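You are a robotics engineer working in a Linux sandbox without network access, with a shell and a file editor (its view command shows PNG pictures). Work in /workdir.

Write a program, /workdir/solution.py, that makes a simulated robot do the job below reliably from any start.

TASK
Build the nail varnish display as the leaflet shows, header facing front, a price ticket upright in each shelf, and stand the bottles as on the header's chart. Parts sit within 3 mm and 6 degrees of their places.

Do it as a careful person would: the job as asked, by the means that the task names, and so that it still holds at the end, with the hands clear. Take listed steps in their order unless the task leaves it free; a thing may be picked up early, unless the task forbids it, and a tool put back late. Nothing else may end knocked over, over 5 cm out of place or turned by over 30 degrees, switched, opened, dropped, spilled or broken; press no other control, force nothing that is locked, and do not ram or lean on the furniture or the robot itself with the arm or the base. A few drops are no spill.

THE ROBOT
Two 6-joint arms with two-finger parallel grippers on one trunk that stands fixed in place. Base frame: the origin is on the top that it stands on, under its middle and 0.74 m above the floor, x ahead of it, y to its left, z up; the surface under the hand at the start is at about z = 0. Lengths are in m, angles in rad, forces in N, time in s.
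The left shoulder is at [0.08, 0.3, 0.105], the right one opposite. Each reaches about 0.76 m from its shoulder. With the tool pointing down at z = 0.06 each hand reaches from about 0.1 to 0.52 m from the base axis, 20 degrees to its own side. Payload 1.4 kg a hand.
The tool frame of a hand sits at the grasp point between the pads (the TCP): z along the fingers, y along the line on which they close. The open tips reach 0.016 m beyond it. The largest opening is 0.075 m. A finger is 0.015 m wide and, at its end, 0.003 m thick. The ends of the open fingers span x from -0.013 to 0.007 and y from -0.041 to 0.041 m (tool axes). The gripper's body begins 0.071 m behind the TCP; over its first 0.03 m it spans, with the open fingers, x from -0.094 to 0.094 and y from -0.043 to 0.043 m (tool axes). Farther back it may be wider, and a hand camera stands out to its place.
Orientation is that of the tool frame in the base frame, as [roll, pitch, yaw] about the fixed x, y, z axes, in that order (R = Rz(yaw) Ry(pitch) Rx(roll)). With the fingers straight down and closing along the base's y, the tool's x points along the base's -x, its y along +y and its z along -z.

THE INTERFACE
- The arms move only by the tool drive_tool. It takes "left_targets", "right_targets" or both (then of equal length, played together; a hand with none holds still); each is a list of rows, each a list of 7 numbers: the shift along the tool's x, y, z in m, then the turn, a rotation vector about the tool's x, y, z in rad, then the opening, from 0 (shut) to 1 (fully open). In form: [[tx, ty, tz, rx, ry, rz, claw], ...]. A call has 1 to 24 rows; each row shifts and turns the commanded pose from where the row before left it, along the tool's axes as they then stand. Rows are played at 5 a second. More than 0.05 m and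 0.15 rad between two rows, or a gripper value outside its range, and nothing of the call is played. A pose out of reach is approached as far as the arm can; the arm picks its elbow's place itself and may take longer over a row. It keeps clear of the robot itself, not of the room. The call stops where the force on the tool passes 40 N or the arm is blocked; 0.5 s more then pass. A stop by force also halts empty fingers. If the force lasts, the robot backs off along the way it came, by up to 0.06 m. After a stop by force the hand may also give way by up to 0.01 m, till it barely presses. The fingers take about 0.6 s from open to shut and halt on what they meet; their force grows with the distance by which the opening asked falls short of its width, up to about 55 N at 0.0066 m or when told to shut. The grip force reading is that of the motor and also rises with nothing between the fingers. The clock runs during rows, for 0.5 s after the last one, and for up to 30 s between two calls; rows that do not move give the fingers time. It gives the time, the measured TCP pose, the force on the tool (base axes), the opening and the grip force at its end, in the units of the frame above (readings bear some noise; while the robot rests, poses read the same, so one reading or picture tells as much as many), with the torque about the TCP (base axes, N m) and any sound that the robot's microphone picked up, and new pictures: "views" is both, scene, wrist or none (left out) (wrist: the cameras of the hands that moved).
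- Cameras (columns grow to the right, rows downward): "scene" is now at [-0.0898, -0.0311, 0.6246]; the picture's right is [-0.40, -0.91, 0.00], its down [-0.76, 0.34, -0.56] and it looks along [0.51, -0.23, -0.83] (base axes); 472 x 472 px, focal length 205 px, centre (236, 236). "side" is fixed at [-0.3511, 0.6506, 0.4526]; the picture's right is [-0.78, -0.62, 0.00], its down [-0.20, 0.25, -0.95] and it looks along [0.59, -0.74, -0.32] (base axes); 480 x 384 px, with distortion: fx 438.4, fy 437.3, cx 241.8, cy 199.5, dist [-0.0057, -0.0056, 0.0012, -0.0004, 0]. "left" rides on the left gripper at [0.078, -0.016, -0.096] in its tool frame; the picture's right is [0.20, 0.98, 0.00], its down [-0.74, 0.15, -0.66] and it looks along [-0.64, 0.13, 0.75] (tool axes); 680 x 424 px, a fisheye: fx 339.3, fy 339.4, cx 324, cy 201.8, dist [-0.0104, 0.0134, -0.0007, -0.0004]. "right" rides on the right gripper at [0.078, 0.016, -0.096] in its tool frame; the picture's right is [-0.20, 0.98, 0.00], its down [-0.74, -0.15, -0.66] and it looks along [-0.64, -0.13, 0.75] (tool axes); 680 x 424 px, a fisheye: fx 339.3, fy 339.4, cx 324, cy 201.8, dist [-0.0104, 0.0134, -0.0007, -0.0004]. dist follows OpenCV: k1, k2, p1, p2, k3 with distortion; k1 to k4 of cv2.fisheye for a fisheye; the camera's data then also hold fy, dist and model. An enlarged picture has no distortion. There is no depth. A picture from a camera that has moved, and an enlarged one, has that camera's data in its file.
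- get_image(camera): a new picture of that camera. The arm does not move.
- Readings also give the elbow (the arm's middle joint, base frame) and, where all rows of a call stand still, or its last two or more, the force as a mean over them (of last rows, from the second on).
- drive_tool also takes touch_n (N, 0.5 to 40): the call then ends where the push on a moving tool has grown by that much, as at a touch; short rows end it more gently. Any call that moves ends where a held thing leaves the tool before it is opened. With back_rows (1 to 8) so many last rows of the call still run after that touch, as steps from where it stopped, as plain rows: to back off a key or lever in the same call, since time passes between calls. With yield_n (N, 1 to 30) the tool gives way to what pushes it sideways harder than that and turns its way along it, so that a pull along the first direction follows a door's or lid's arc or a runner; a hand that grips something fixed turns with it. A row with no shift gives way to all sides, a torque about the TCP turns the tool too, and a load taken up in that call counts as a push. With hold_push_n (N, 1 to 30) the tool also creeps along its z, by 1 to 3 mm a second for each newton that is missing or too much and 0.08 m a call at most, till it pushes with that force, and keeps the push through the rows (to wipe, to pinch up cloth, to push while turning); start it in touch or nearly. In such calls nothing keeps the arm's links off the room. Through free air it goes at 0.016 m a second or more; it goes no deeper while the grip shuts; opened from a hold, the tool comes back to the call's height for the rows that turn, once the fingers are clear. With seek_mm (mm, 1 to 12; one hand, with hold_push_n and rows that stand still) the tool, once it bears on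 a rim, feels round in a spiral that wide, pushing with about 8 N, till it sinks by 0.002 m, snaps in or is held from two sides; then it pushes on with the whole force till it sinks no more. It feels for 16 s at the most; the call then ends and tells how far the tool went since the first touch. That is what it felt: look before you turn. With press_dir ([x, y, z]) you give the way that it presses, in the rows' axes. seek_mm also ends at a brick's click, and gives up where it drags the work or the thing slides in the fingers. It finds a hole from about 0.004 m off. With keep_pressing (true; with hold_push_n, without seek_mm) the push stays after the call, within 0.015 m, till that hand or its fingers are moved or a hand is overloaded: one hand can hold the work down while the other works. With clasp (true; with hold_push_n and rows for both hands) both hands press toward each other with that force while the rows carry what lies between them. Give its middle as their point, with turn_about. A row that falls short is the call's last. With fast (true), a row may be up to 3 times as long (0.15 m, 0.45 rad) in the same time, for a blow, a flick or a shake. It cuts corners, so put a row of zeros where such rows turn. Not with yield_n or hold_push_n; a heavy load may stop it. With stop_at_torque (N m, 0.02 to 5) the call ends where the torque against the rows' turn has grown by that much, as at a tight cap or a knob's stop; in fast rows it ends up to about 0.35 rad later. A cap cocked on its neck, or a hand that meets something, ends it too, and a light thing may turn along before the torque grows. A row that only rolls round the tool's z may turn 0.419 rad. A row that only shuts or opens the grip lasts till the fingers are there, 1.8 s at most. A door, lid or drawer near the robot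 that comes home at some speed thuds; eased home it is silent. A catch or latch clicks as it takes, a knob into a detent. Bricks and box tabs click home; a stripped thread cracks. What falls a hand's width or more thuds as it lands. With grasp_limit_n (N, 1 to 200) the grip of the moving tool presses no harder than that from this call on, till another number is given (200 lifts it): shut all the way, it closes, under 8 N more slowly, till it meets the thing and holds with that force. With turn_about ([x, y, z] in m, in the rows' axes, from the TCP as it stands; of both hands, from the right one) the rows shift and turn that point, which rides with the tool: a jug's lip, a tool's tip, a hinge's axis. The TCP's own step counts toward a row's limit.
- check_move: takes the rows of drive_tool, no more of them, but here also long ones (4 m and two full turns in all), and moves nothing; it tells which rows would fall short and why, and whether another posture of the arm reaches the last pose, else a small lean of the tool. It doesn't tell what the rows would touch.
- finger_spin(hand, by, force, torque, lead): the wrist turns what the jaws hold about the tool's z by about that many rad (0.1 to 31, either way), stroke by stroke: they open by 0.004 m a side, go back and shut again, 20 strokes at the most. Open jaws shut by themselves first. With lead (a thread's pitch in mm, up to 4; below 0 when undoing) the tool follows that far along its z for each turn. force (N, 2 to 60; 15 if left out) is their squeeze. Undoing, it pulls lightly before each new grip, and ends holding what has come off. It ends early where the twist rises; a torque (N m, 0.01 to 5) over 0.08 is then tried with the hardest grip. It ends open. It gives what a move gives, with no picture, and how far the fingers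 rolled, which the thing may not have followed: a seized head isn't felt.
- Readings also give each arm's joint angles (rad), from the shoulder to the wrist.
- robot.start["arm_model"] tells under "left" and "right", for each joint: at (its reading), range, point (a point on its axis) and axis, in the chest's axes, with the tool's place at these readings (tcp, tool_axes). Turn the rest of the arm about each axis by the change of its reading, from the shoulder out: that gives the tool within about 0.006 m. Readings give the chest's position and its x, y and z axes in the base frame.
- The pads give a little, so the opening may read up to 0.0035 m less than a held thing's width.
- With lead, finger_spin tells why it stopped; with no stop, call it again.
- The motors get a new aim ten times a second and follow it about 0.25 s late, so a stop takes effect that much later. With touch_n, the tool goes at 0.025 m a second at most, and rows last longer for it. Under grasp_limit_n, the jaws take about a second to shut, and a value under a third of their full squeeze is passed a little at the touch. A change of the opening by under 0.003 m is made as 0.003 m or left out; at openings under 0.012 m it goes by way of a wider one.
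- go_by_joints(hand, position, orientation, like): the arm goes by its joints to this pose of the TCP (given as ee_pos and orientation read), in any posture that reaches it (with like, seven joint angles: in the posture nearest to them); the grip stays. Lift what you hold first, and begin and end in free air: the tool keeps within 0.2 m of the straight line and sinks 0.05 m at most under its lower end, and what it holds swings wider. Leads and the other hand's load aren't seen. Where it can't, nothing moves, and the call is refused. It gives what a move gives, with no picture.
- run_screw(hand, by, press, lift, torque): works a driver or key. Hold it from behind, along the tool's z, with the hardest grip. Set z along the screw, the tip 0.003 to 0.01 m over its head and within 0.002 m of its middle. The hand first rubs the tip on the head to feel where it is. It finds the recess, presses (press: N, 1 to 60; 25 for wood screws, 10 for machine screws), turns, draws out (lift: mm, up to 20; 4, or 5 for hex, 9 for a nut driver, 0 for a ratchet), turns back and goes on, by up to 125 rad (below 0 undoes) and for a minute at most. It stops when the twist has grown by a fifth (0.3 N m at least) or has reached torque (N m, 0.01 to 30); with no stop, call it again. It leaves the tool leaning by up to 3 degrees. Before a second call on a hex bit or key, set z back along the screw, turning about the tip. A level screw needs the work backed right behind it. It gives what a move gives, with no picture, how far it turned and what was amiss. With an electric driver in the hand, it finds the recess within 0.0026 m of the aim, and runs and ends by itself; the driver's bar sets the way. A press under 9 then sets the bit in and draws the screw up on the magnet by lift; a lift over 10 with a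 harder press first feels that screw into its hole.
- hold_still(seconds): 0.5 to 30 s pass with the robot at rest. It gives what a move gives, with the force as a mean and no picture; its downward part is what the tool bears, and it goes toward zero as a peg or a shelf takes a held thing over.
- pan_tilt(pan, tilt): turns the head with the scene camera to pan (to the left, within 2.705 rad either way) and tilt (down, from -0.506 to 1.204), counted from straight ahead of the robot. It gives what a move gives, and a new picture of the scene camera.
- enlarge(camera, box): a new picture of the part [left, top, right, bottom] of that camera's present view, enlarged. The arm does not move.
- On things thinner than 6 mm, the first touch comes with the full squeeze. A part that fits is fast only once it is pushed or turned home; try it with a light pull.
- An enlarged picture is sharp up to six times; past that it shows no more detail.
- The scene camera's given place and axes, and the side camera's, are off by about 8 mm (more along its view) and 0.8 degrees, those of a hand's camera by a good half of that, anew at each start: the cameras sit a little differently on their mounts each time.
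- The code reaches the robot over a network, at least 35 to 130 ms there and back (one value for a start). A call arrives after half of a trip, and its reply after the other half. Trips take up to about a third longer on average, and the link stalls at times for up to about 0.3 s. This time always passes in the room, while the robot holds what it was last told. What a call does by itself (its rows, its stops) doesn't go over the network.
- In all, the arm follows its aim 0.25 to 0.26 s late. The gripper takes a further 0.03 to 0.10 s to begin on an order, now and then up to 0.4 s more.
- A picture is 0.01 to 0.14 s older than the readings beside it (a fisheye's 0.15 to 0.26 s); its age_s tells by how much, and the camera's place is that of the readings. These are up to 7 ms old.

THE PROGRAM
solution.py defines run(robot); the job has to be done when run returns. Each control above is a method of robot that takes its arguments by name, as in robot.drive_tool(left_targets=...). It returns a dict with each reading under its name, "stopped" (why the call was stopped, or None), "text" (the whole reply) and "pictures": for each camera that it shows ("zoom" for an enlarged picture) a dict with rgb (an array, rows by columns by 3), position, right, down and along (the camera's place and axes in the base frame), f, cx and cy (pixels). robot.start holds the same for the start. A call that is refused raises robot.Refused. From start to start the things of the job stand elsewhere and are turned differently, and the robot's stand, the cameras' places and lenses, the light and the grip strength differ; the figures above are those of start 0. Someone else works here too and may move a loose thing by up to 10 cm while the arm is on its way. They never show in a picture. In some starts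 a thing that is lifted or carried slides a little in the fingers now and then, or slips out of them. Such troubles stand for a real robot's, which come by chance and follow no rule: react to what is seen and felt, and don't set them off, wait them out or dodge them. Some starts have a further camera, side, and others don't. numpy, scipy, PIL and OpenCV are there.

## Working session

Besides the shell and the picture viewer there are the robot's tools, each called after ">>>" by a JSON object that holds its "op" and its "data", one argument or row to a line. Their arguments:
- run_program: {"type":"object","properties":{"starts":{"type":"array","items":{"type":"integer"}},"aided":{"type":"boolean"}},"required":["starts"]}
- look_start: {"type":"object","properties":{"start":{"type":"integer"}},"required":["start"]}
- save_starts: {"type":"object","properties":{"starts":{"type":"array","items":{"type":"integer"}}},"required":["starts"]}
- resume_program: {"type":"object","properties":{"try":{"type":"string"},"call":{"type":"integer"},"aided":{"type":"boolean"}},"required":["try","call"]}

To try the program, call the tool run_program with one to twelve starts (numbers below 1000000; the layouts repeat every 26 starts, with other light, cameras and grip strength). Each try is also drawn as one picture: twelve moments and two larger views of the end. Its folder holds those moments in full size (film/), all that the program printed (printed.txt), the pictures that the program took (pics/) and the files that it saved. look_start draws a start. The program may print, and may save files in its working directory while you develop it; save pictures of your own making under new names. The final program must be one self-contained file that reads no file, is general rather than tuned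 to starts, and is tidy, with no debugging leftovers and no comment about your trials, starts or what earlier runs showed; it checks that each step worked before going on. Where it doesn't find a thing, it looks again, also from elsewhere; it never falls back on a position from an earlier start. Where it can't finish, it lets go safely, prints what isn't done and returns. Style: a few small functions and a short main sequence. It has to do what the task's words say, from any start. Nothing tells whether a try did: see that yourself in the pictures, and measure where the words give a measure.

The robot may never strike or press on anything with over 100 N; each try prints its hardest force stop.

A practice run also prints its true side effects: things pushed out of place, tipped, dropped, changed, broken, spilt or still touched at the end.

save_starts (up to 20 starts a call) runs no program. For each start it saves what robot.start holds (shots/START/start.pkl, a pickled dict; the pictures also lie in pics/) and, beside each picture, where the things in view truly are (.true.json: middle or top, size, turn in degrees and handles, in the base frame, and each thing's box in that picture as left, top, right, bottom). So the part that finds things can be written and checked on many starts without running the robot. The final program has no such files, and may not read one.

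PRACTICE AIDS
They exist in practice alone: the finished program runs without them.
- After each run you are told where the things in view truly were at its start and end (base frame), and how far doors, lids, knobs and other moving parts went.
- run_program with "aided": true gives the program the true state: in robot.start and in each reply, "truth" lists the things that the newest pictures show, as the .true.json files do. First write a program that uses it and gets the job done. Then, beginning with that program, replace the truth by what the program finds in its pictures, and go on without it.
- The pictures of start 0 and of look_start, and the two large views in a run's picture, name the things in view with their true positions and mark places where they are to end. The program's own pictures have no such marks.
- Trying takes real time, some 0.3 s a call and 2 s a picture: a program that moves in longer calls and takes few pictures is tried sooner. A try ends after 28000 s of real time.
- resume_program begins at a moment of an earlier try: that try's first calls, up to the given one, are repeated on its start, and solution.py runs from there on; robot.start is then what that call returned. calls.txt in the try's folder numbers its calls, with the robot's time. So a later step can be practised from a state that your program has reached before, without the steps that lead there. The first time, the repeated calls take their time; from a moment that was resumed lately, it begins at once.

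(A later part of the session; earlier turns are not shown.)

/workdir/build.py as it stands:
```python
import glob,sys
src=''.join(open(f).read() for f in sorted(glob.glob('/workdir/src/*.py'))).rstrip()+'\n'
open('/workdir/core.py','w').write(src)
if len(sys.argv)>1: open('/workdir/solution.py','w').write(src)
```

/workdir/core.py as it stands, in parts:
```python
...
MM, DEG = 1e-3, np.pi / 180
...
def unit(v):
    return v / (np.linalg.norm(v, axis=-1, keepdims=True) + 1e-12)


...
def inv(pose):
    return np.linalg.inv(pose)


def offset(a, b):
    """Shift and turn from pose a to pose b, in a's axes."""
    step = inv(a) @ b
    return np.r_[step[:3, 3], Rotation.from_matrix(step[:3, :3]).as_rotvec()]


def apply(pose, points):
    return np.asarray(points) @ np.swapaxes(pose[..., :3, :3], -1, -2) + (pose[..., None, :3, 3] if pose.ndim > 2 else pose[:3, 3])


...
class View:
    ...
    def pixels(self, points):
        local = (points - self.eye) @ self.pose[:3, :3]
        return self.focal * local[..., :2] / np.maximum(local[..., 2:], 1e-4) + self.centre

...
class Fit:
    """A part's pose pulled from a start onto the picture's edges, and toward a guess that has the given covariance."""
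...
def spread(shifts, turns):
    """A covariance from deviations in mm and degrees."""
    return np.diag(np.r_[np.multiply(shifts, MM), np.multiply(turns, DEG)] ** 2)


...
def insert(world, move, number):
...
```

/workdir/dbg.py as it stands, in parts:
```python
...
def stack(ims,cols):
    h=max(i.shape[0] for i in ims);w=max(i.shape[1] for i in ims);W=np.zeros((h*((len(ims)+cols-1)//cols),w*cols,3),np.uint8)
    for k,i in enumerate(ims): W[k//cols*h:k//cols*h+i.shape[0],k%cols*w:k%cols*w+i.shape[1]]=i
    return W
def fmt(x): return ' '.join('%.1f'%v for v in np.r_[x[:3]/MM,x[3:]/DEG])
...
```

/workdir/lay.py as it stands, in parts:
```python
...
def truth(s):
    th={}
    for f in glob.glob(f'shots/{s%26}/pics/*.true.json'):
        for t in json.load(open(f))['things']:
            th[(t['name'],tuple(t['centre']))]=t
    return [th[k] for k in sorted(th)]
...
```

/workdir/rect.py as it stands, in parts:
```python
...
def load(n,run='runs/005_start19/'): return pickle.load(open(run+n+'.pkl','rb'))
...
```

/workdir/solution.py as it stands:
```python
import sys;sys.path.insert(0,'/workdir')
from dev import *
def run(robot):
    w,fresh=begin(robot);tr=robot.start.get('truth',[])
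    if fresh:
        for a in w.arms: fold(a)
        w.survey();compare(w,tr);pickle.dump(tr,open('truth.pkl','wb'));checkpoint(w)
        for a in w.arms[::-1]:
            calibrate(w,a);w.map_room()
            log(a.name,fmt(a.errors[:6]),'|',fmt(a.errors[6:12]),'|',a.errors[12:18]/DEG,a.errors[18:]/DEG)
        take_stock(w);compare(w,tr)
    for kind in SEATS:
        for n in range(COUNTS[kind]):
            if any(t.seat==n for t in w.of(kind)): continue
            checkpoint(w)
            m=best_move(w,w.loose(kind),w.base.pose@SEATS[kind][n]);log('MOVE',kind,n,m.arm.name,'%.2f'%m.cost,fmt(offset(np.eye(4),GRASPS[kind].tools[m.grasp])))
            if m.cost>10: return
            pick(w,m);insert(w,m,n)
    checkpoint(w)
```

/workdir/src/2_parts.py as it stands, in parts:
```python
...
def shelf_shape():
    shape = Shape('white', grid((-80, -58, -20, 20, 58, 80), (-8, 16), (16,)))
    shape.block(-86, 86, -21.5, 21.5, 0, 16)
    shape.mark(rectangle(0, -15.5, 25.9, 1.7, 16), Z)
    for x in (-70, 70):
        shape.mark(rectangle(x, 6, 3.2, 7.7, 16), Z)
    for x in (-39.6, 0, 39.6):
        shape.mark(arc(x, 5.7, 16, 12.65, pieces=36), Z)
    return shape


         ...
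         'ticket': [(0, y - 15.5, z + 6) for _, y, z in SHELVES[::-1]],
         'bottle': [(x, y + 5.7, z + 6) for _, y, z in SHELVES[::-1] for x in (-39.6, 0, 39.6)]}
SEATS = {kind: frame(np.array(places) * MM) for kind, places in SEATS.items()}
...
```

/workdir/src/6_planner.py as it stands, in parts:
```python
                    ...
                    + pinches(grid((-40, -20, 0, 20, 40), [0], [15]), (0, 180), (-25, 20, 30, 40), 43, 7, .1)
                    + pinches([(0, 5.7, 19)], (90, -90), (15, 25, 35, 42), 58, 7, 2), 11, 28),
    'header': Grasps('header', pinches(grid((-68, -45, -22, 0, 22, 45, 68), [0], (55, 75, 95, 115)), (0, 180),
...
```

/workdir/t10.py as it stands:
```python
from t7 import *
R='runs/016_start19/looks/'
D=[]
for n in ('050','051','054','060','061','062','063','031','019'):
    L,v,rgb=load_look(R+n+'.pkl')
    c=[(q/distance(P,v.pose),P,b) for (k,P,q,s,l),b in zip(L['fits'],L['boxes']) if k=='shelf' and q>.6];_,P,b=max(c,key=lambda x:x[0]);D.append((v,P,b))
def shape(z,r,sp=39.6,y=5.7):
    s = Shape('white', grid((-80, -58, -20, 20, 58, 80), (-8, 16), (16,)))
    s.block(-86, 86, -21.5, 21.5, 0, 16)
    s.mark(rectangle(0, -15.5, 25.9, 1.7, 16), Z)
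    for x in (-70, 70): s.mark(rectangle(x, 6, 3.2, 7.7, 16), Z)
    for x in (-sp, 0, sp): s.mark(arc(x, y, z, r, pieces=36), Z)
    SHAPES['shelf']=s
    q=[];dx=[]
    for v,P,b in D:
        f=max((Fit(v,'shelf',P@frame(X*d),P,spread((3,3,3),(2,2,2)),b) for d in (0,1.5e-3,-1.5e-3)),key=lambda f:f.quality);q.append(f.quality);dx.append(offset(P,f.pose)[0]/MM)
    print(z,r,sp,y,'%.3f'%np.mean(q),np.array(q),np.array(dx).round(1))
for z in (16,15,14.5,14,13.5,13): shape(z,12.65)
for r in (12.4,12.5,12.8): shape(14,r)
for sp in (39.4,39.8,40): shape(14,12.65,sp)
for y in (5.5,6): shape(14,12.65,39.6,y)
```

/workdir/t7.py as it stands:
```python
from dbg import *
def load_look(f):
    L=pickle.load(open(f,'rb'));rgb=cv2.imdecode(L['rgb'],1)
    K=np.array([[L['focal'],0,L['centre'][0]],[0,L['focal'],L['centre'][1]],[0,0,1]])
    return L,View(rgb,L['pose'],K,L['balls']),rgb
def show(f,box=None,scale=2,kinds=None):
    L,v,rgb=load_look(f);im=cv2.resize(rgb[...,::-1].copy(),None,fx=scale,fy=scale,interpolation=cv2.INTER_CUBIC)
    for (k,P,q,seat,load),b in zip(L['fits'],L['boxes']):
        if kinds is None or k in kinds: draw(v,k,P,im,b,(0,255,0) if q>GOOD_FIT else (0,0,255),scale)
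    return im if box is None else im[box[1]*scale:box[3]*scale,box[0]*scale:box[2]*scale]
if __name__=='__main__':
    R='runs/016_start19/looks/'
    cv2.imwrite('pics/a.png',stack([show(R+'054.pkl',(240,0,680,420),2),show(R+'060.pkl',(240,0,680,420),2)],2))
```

```bash
cd /workdir; sed -i '/^for z in/,$d' t10.py; cat >> t10.py <<'E'
for a in ((14.8,12.65,39.9,6),(14.8,12.7,40,6),(14.8,12.7,39.8,6),(14.6,12.7,39.8,6),(15,12.7,39.8,6),(14.8,12.6,39.8,6),(14.8,12.8,39.8,6),(14.8,12.7,39.8,6.15)): shape(*a)
E
python3 t10.py | cut -c1-90
```

```text
14.8 12.65 39.9 6 0.819 [0.877 0.783 0.777 0.844 0.877 0.755 0.765 0.922 0.769] [ 1.3  1.5
14.8 12.7 40 6 0.823 [0.881 0.787 0.781 0.848 0.882 0.761 0.77  0.924 0.769] [ 1.3  1.5  1
14.8 12.7 39.8 6 0.812 [0.871 0.773 0.764 0.837 0.872 0.744 0.756 0.921 0.769] [ 1.3  1.5 
14.6 12.7 39.8 6 0.813 [0.873 0.775 0.768 0.841 0.872 0.746 0.752 0.921 0.769] [ 1.3  1.5 
15 12.7 39.8 6 0.800 [0.856 0.757 0.746 0.82  0.861 0.73  0.74  0.921 0.769] [ 1.3  1.5  1
14.8 12.6 39.8 6 0.813 [0.871 0.777 0.77  0.837 0.87  0.748 0.758 0.915 0.769] [ 1.3  1.5 
14.8 12.8 39.8 6 0.803 [0.862 0.761 0.75  0.827 0.865 0.733 0.744 0.919 0.769] [ 1.3  1.5 
14.8 12.7 39.8 6.15 0.804 [0.864 0.763 0.756 0.828 0.863 0.735 0.746 0.913 0.769] [ 1.3  1
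```

```bash
cd /workdir; sed -i 's/for x in (-39.6, 0, 39.6):/for x in (-40, 0, 40):/; s/arc(x, 5.7, 16, 12.65, pieces=36)/arc(x, 6, 14.8, 12.65, pieces=36)/; s/(x, y + 5.7, z + 6) for _, y, z in SHELVES\[::-1\] for x in (-39.6, 0, 39.6)/(x, y + 6, z + 6) for _, y, z in SHELVES[::-1] for x in (-40, 0, 40)/' src/2_parts.py; sed -i 's/(0, 5.7, 19)/(0, 6, 19)/' src/6_planner.py; python3 build.py; cat > t11.py <<'E'
from t7 import *
R='runs/016_start19/looks/'
for n in range(41,64):
    L,v,rgb=load_look(R+'%03d.pkl'%n);B=[P for k,P,q,s,l in L['fits'] if k=='base'][0];o=[]
    for (k,P,q,s,l),b in zip(L['fits'],L['boxes']):
        if (s is not None or l) and q>.55 and abs((inv(B)@P)[:2,3]).max()<.1:
            f=Fit(v,k,P,P,spread((3,3,3),(2,2,2)),b)
            if f.seen>.2: o.append('%s%s %s (%.2f)'%(k,'*' if l else s,fmt(offset(B,f.pose)),f.seen))
    print(n,' | '.join(o))
for c in (102,131,157,202):
    w=pickle.load(open('runs/016_start19/w%d.pkl'%c,'rb'));print([((a.joints/DEG).round(),(a.bias/DEG).round(2)) for a in w.arms if a.bias.any()])
cv2.imwrite('pics/a.png',stack([show(R+n+'.pkl',None,1,[]) for n in ('022','026','036','043')],2))
E
python3 t11.py
```

```text
41 side* -71.0 0.6 6.7 0.2 0.1 0.1 (0.24)
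42 
43 
44 
45 side* 70.2 -1.3 27.0 -0.8 -0.9 -0.1 (0.40)
46 side* 68.6 -1.6 26.7 -0.4 0.1 0.5 (0.40)
47 side* 70.2 1.1 30.7 0.6 -0.1 -0.5 (0.39)
48 side* 70.3 -0.8 6.5 0.8 1.2 0.4 (0.25)
49 side1 70.9 -0.8 5.0 0.3 0.4 0.0 (0.69)
50 side1 71.1 -2.3 2.2 0.5 1.5 0.3 (0.29)
51 
52 shelf* -7.2 -55.4 51.7 0.2 0.8 0.1 (0.78)
53 shelf* -0.9 -56.0 45.4 -0.0 0.6 0.1 (0.78)
54 shelf* 2.3 -56.1 47.0 0.2 0.2 -0.2 (0.78) | side1 69.4 0.2 6.5 -0.1 -0.1 -0.4 (0.32)
55 shelf* 2.7 -56.7 42.2 0.7 -0.1 0.0 (0.78)
56 shelf* 1.5 -56.5 40.2 0.3 1.3 -0.1 (0.79)
57 shelf* 1.3 -55.5 42.3 0.6 -0.3 -0.1 (0.78)
58 shelf* 2.4 -55.8 42.2 0.5 -0.1 -0.0 (0.78)
59 shelf* 0.4 -54.7 31.3 0.3 0.1 0.3 (0.78)
60 side1 71.3 0.4 5.4 0.2 0.3 0.2 (0.20) | shelf0 1.1 -55.9 30.3 0.4 0.4 0.5 (0.84)
61 
62 
63 shelf* 2.0 -6.8 86.0 0.8 -0.0 0.0 (0.78) | shelf0 1.3 -55.1 30.3 -0.3 -0.0 0.4 (0.50)
[]
[(array([ 65.,  42.,  54.,  71., -24.,  59.]), array([ 0.07, -0.08,  0.16, -0.43, -0.24, -0.05]))]
[(array([ 54.,   9., 100.,  52., -21.,  48.]), array([-0.08, -0.73,  0.22, -0.5 , -0.25,  0.1 ]))]
[(array([-52.,  -1., 116.,  47., -13.,  33.]), array([-0.16, -0.32, -0.18, -0.26,  0.06, -0.13])), (array([  3., -27.,  69.,  16.,  -3.,  -1.]), array([-0.08, -0.73,  0.22, -0.5 , -0.25,  0.1 ]))]
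```

View /workdir/pics/a.png

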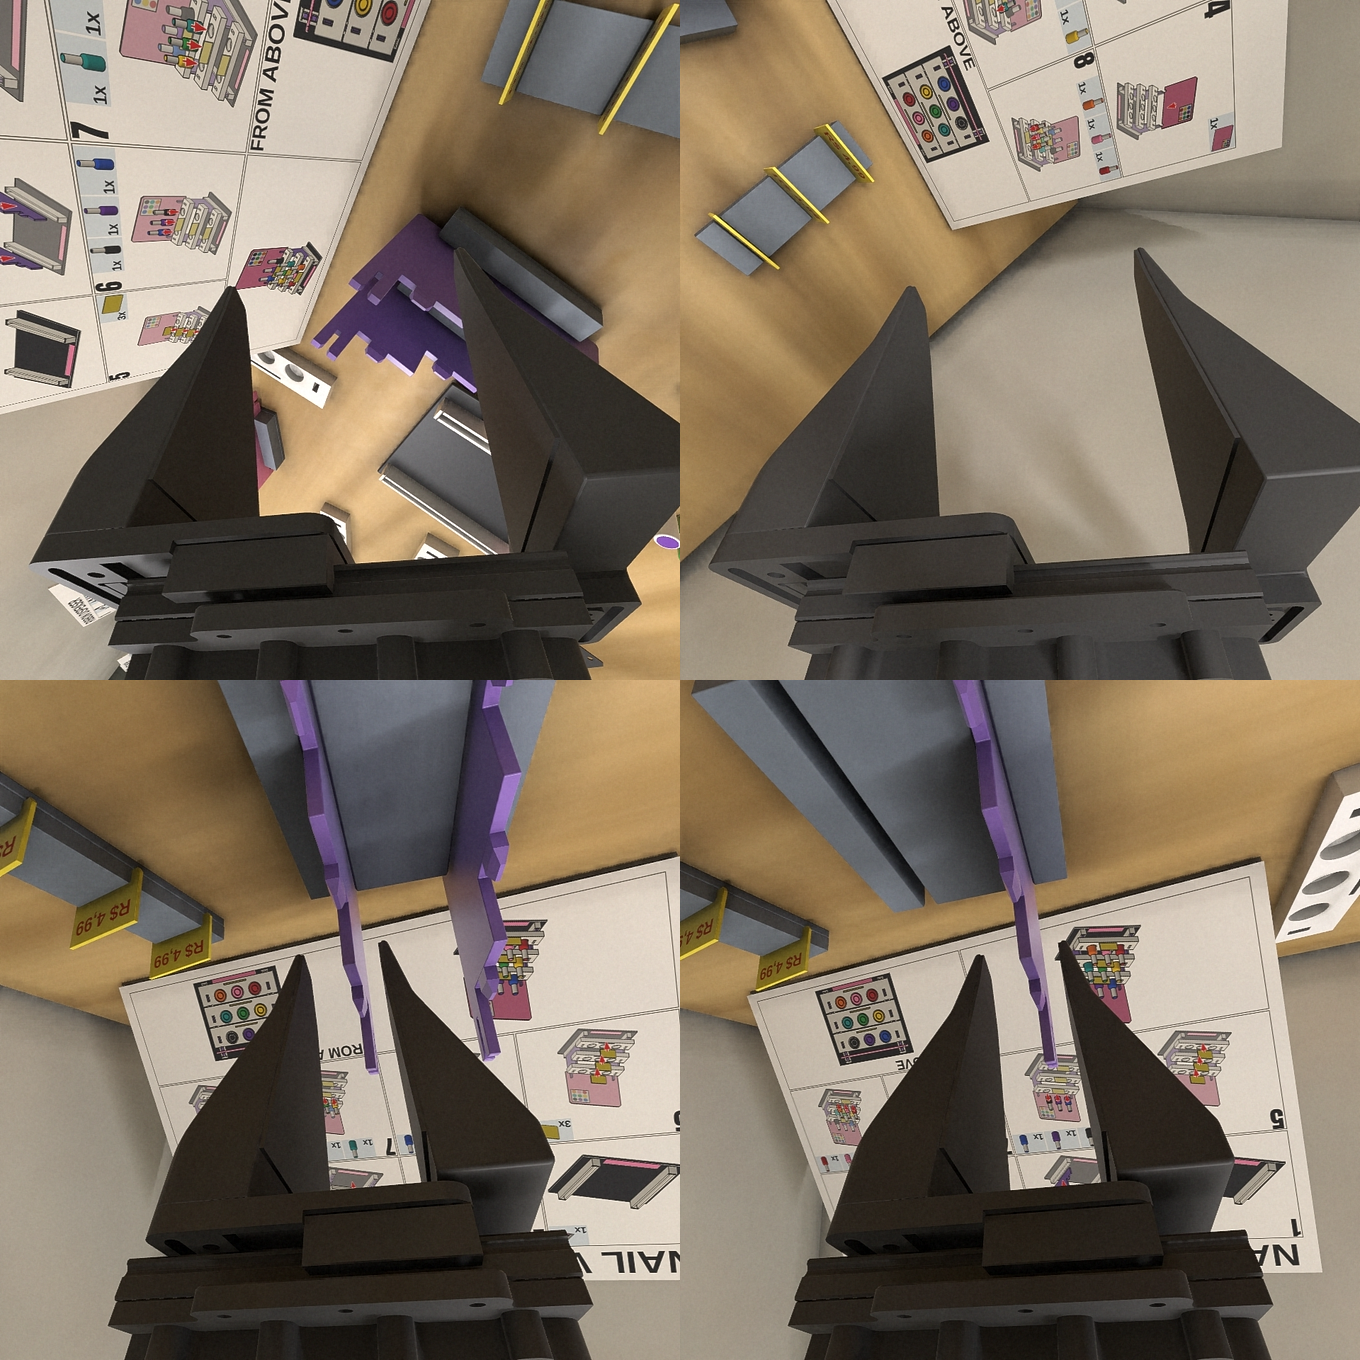

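```bash
cd /workdir; cat > t11.py <<'E'
from t7 import *
R='runs/016_start19/looks/';out=[]
for n in range(2,70):
    L,v,rgb=load_look(R+'%03d.pkl'%n)
    for (k,P,q,s,l) in L['fits']:
        if k=='ticket' and q>.6:
            d=unit(v.eye-P[:3,3]);c=d@np.array([np.cos(9*DEG),np.sin(9*DEG),0])
            if c>.05:
                u=v.pixels(apply(P,np.array([[0,0,.02]])))[0].astype(int);print(n,c,u)
                if (u>40).all() and (u<640).all(): out.append(cv2.resize(rgb[u[1]-40:u[1]+40,u[0]-40:u[0]+40,::-1],None,fx=4,fy=4,interpolation=cv2.INTER_CUBIC))
cv2.imwrite('pics/a.png',stack(out[:4],4))
E
python3 t11.py; python3 - <<'E'
import sys;sys.path.insert(0,'/workdir')
from lay import truth
for s in range(26):
    T=truth(s);print(s,[(t['name'].split()[-1][:3],round(t['yaw'])) for t in T if 'ticket' in t['name'] or 'header' in t['name'] or 'side' in t['name']],end='; ' if s%2==0 else '\n')
E
```

```text
18 0.21026360976211925 [249 290]
22 0.08176048622923361 [632  73]
0 [('car', -96), ('sid', -82), ('sid', -82), ('tic', -104), ('tic', -104), ('tic', -104)]; 1 [('car', -91), ('sid', -91), ('sid', -91), ('tic', -97), ('tic', -97), ('tic', -97)]
2 [('car', -95), ('sid', -92), ('sid', -92), ('tic', -106), ('tic', -106), ('tic', -106)]; 3 [('car', -113), ('sid', -95), ('sid', -95), ('tic', -51), ('tic', -51), ('tic', -51)]
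4 [('car', -72), ('sid', -98), ('sid', -98), ('tic', -98), ('tic', -98), ('tic', -98)]; 5 [('car', -75), ('sid', -98), ('sid', -98), ('tic', -83), ('tic', -83), ('tic', -83)]
6 [('car', -111), ('sid', -94), ('sid', -94), ('tic', -108), ('tic', -108), ('tic', -108)]; 7 [('car', -92), ('sid', -90), ('sid', -90), ('tic', -106), ('tic', -106), ('tic', -106)]
8 [('car', -78), ('sid', -97), ('sid', -97), ('tic', -87), ('tic', -87), ('tic', -87)]; 9 [('car', -109), ('sid', -77), ('sid', -77), ('tic', -102), ('tic', -102), ('tic', -102)]
10 [('car', -90), ('sid', -87), ('sid', -87), ('tic', -123), ('tic', -123), ('tic', -123)]; 11 [('car', -60), ('sid', -90), ('sid', -90), ('tic', -76), ('tic', -76), ('tic', -76)]
12 [('car', -52), ('sid', -79), ('sid', -79), ('tic', -62), ('tic', -62), ('tic', -62)]; 13 [('car', -104), ('sid', -83), ('sid', -83), ('tic', -70), ('tic', -70), ('tic', -70)]
14 [('car', -56), ('sid', -87), ('sid', -87), ('tic', -116), ('tic', -116), ('tic', -116)]; 15 [('car', -76), ('sid', -95), ('sid', -95), ('tic', -107), ('tic', -107), ('tic', -107)]
16 [('car', -64), ('sid', -87), ('sid', -87), ('tic', -99), ('tic', -99), ('tic', -99)]; 17 [('car', -112), ('sid', -107), ('sid', -107), ('tic', -64), ('tic', -64), ('tic', -64)]
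18 [('car', -98), ('sid', -91), ('sid', -91), ('tic', -92), ('tic', -92), ('tic', -92)]; 19 [('car', -67), ('sid', -97), ('sid', -97), ('tic', -81), ('tic', -81), ('tic', -81)]
20 [('car', -115), ('sid', -89), ('sid', -89), ('tic', -91), ('tic', -91), ('tic', -91)]; 21 [('car', -87), ('sid', -86), ('sid', -86), ('tic', -72), ('tic', -72), ('tic', -72)]
22 [('car', -86), ('sid', -95), ('sid', -95), ('tic', -126), ('tic', -126), ('tic', -126)]; 23 [('car', -91), ('sid', -102), ('sid', -102), ('tic', -72), ('tic', -72), ('tic', -72)]
24 [('car', -71), ('sid', -95), ('sid', -95), ('tic', -114), ('tic', -114), ('tic', -114)]; 25 [('car', -101), ('sid', -75), ('sid', -75), ('tic', -82), ('tic', -82), ('tic', -82)]
```

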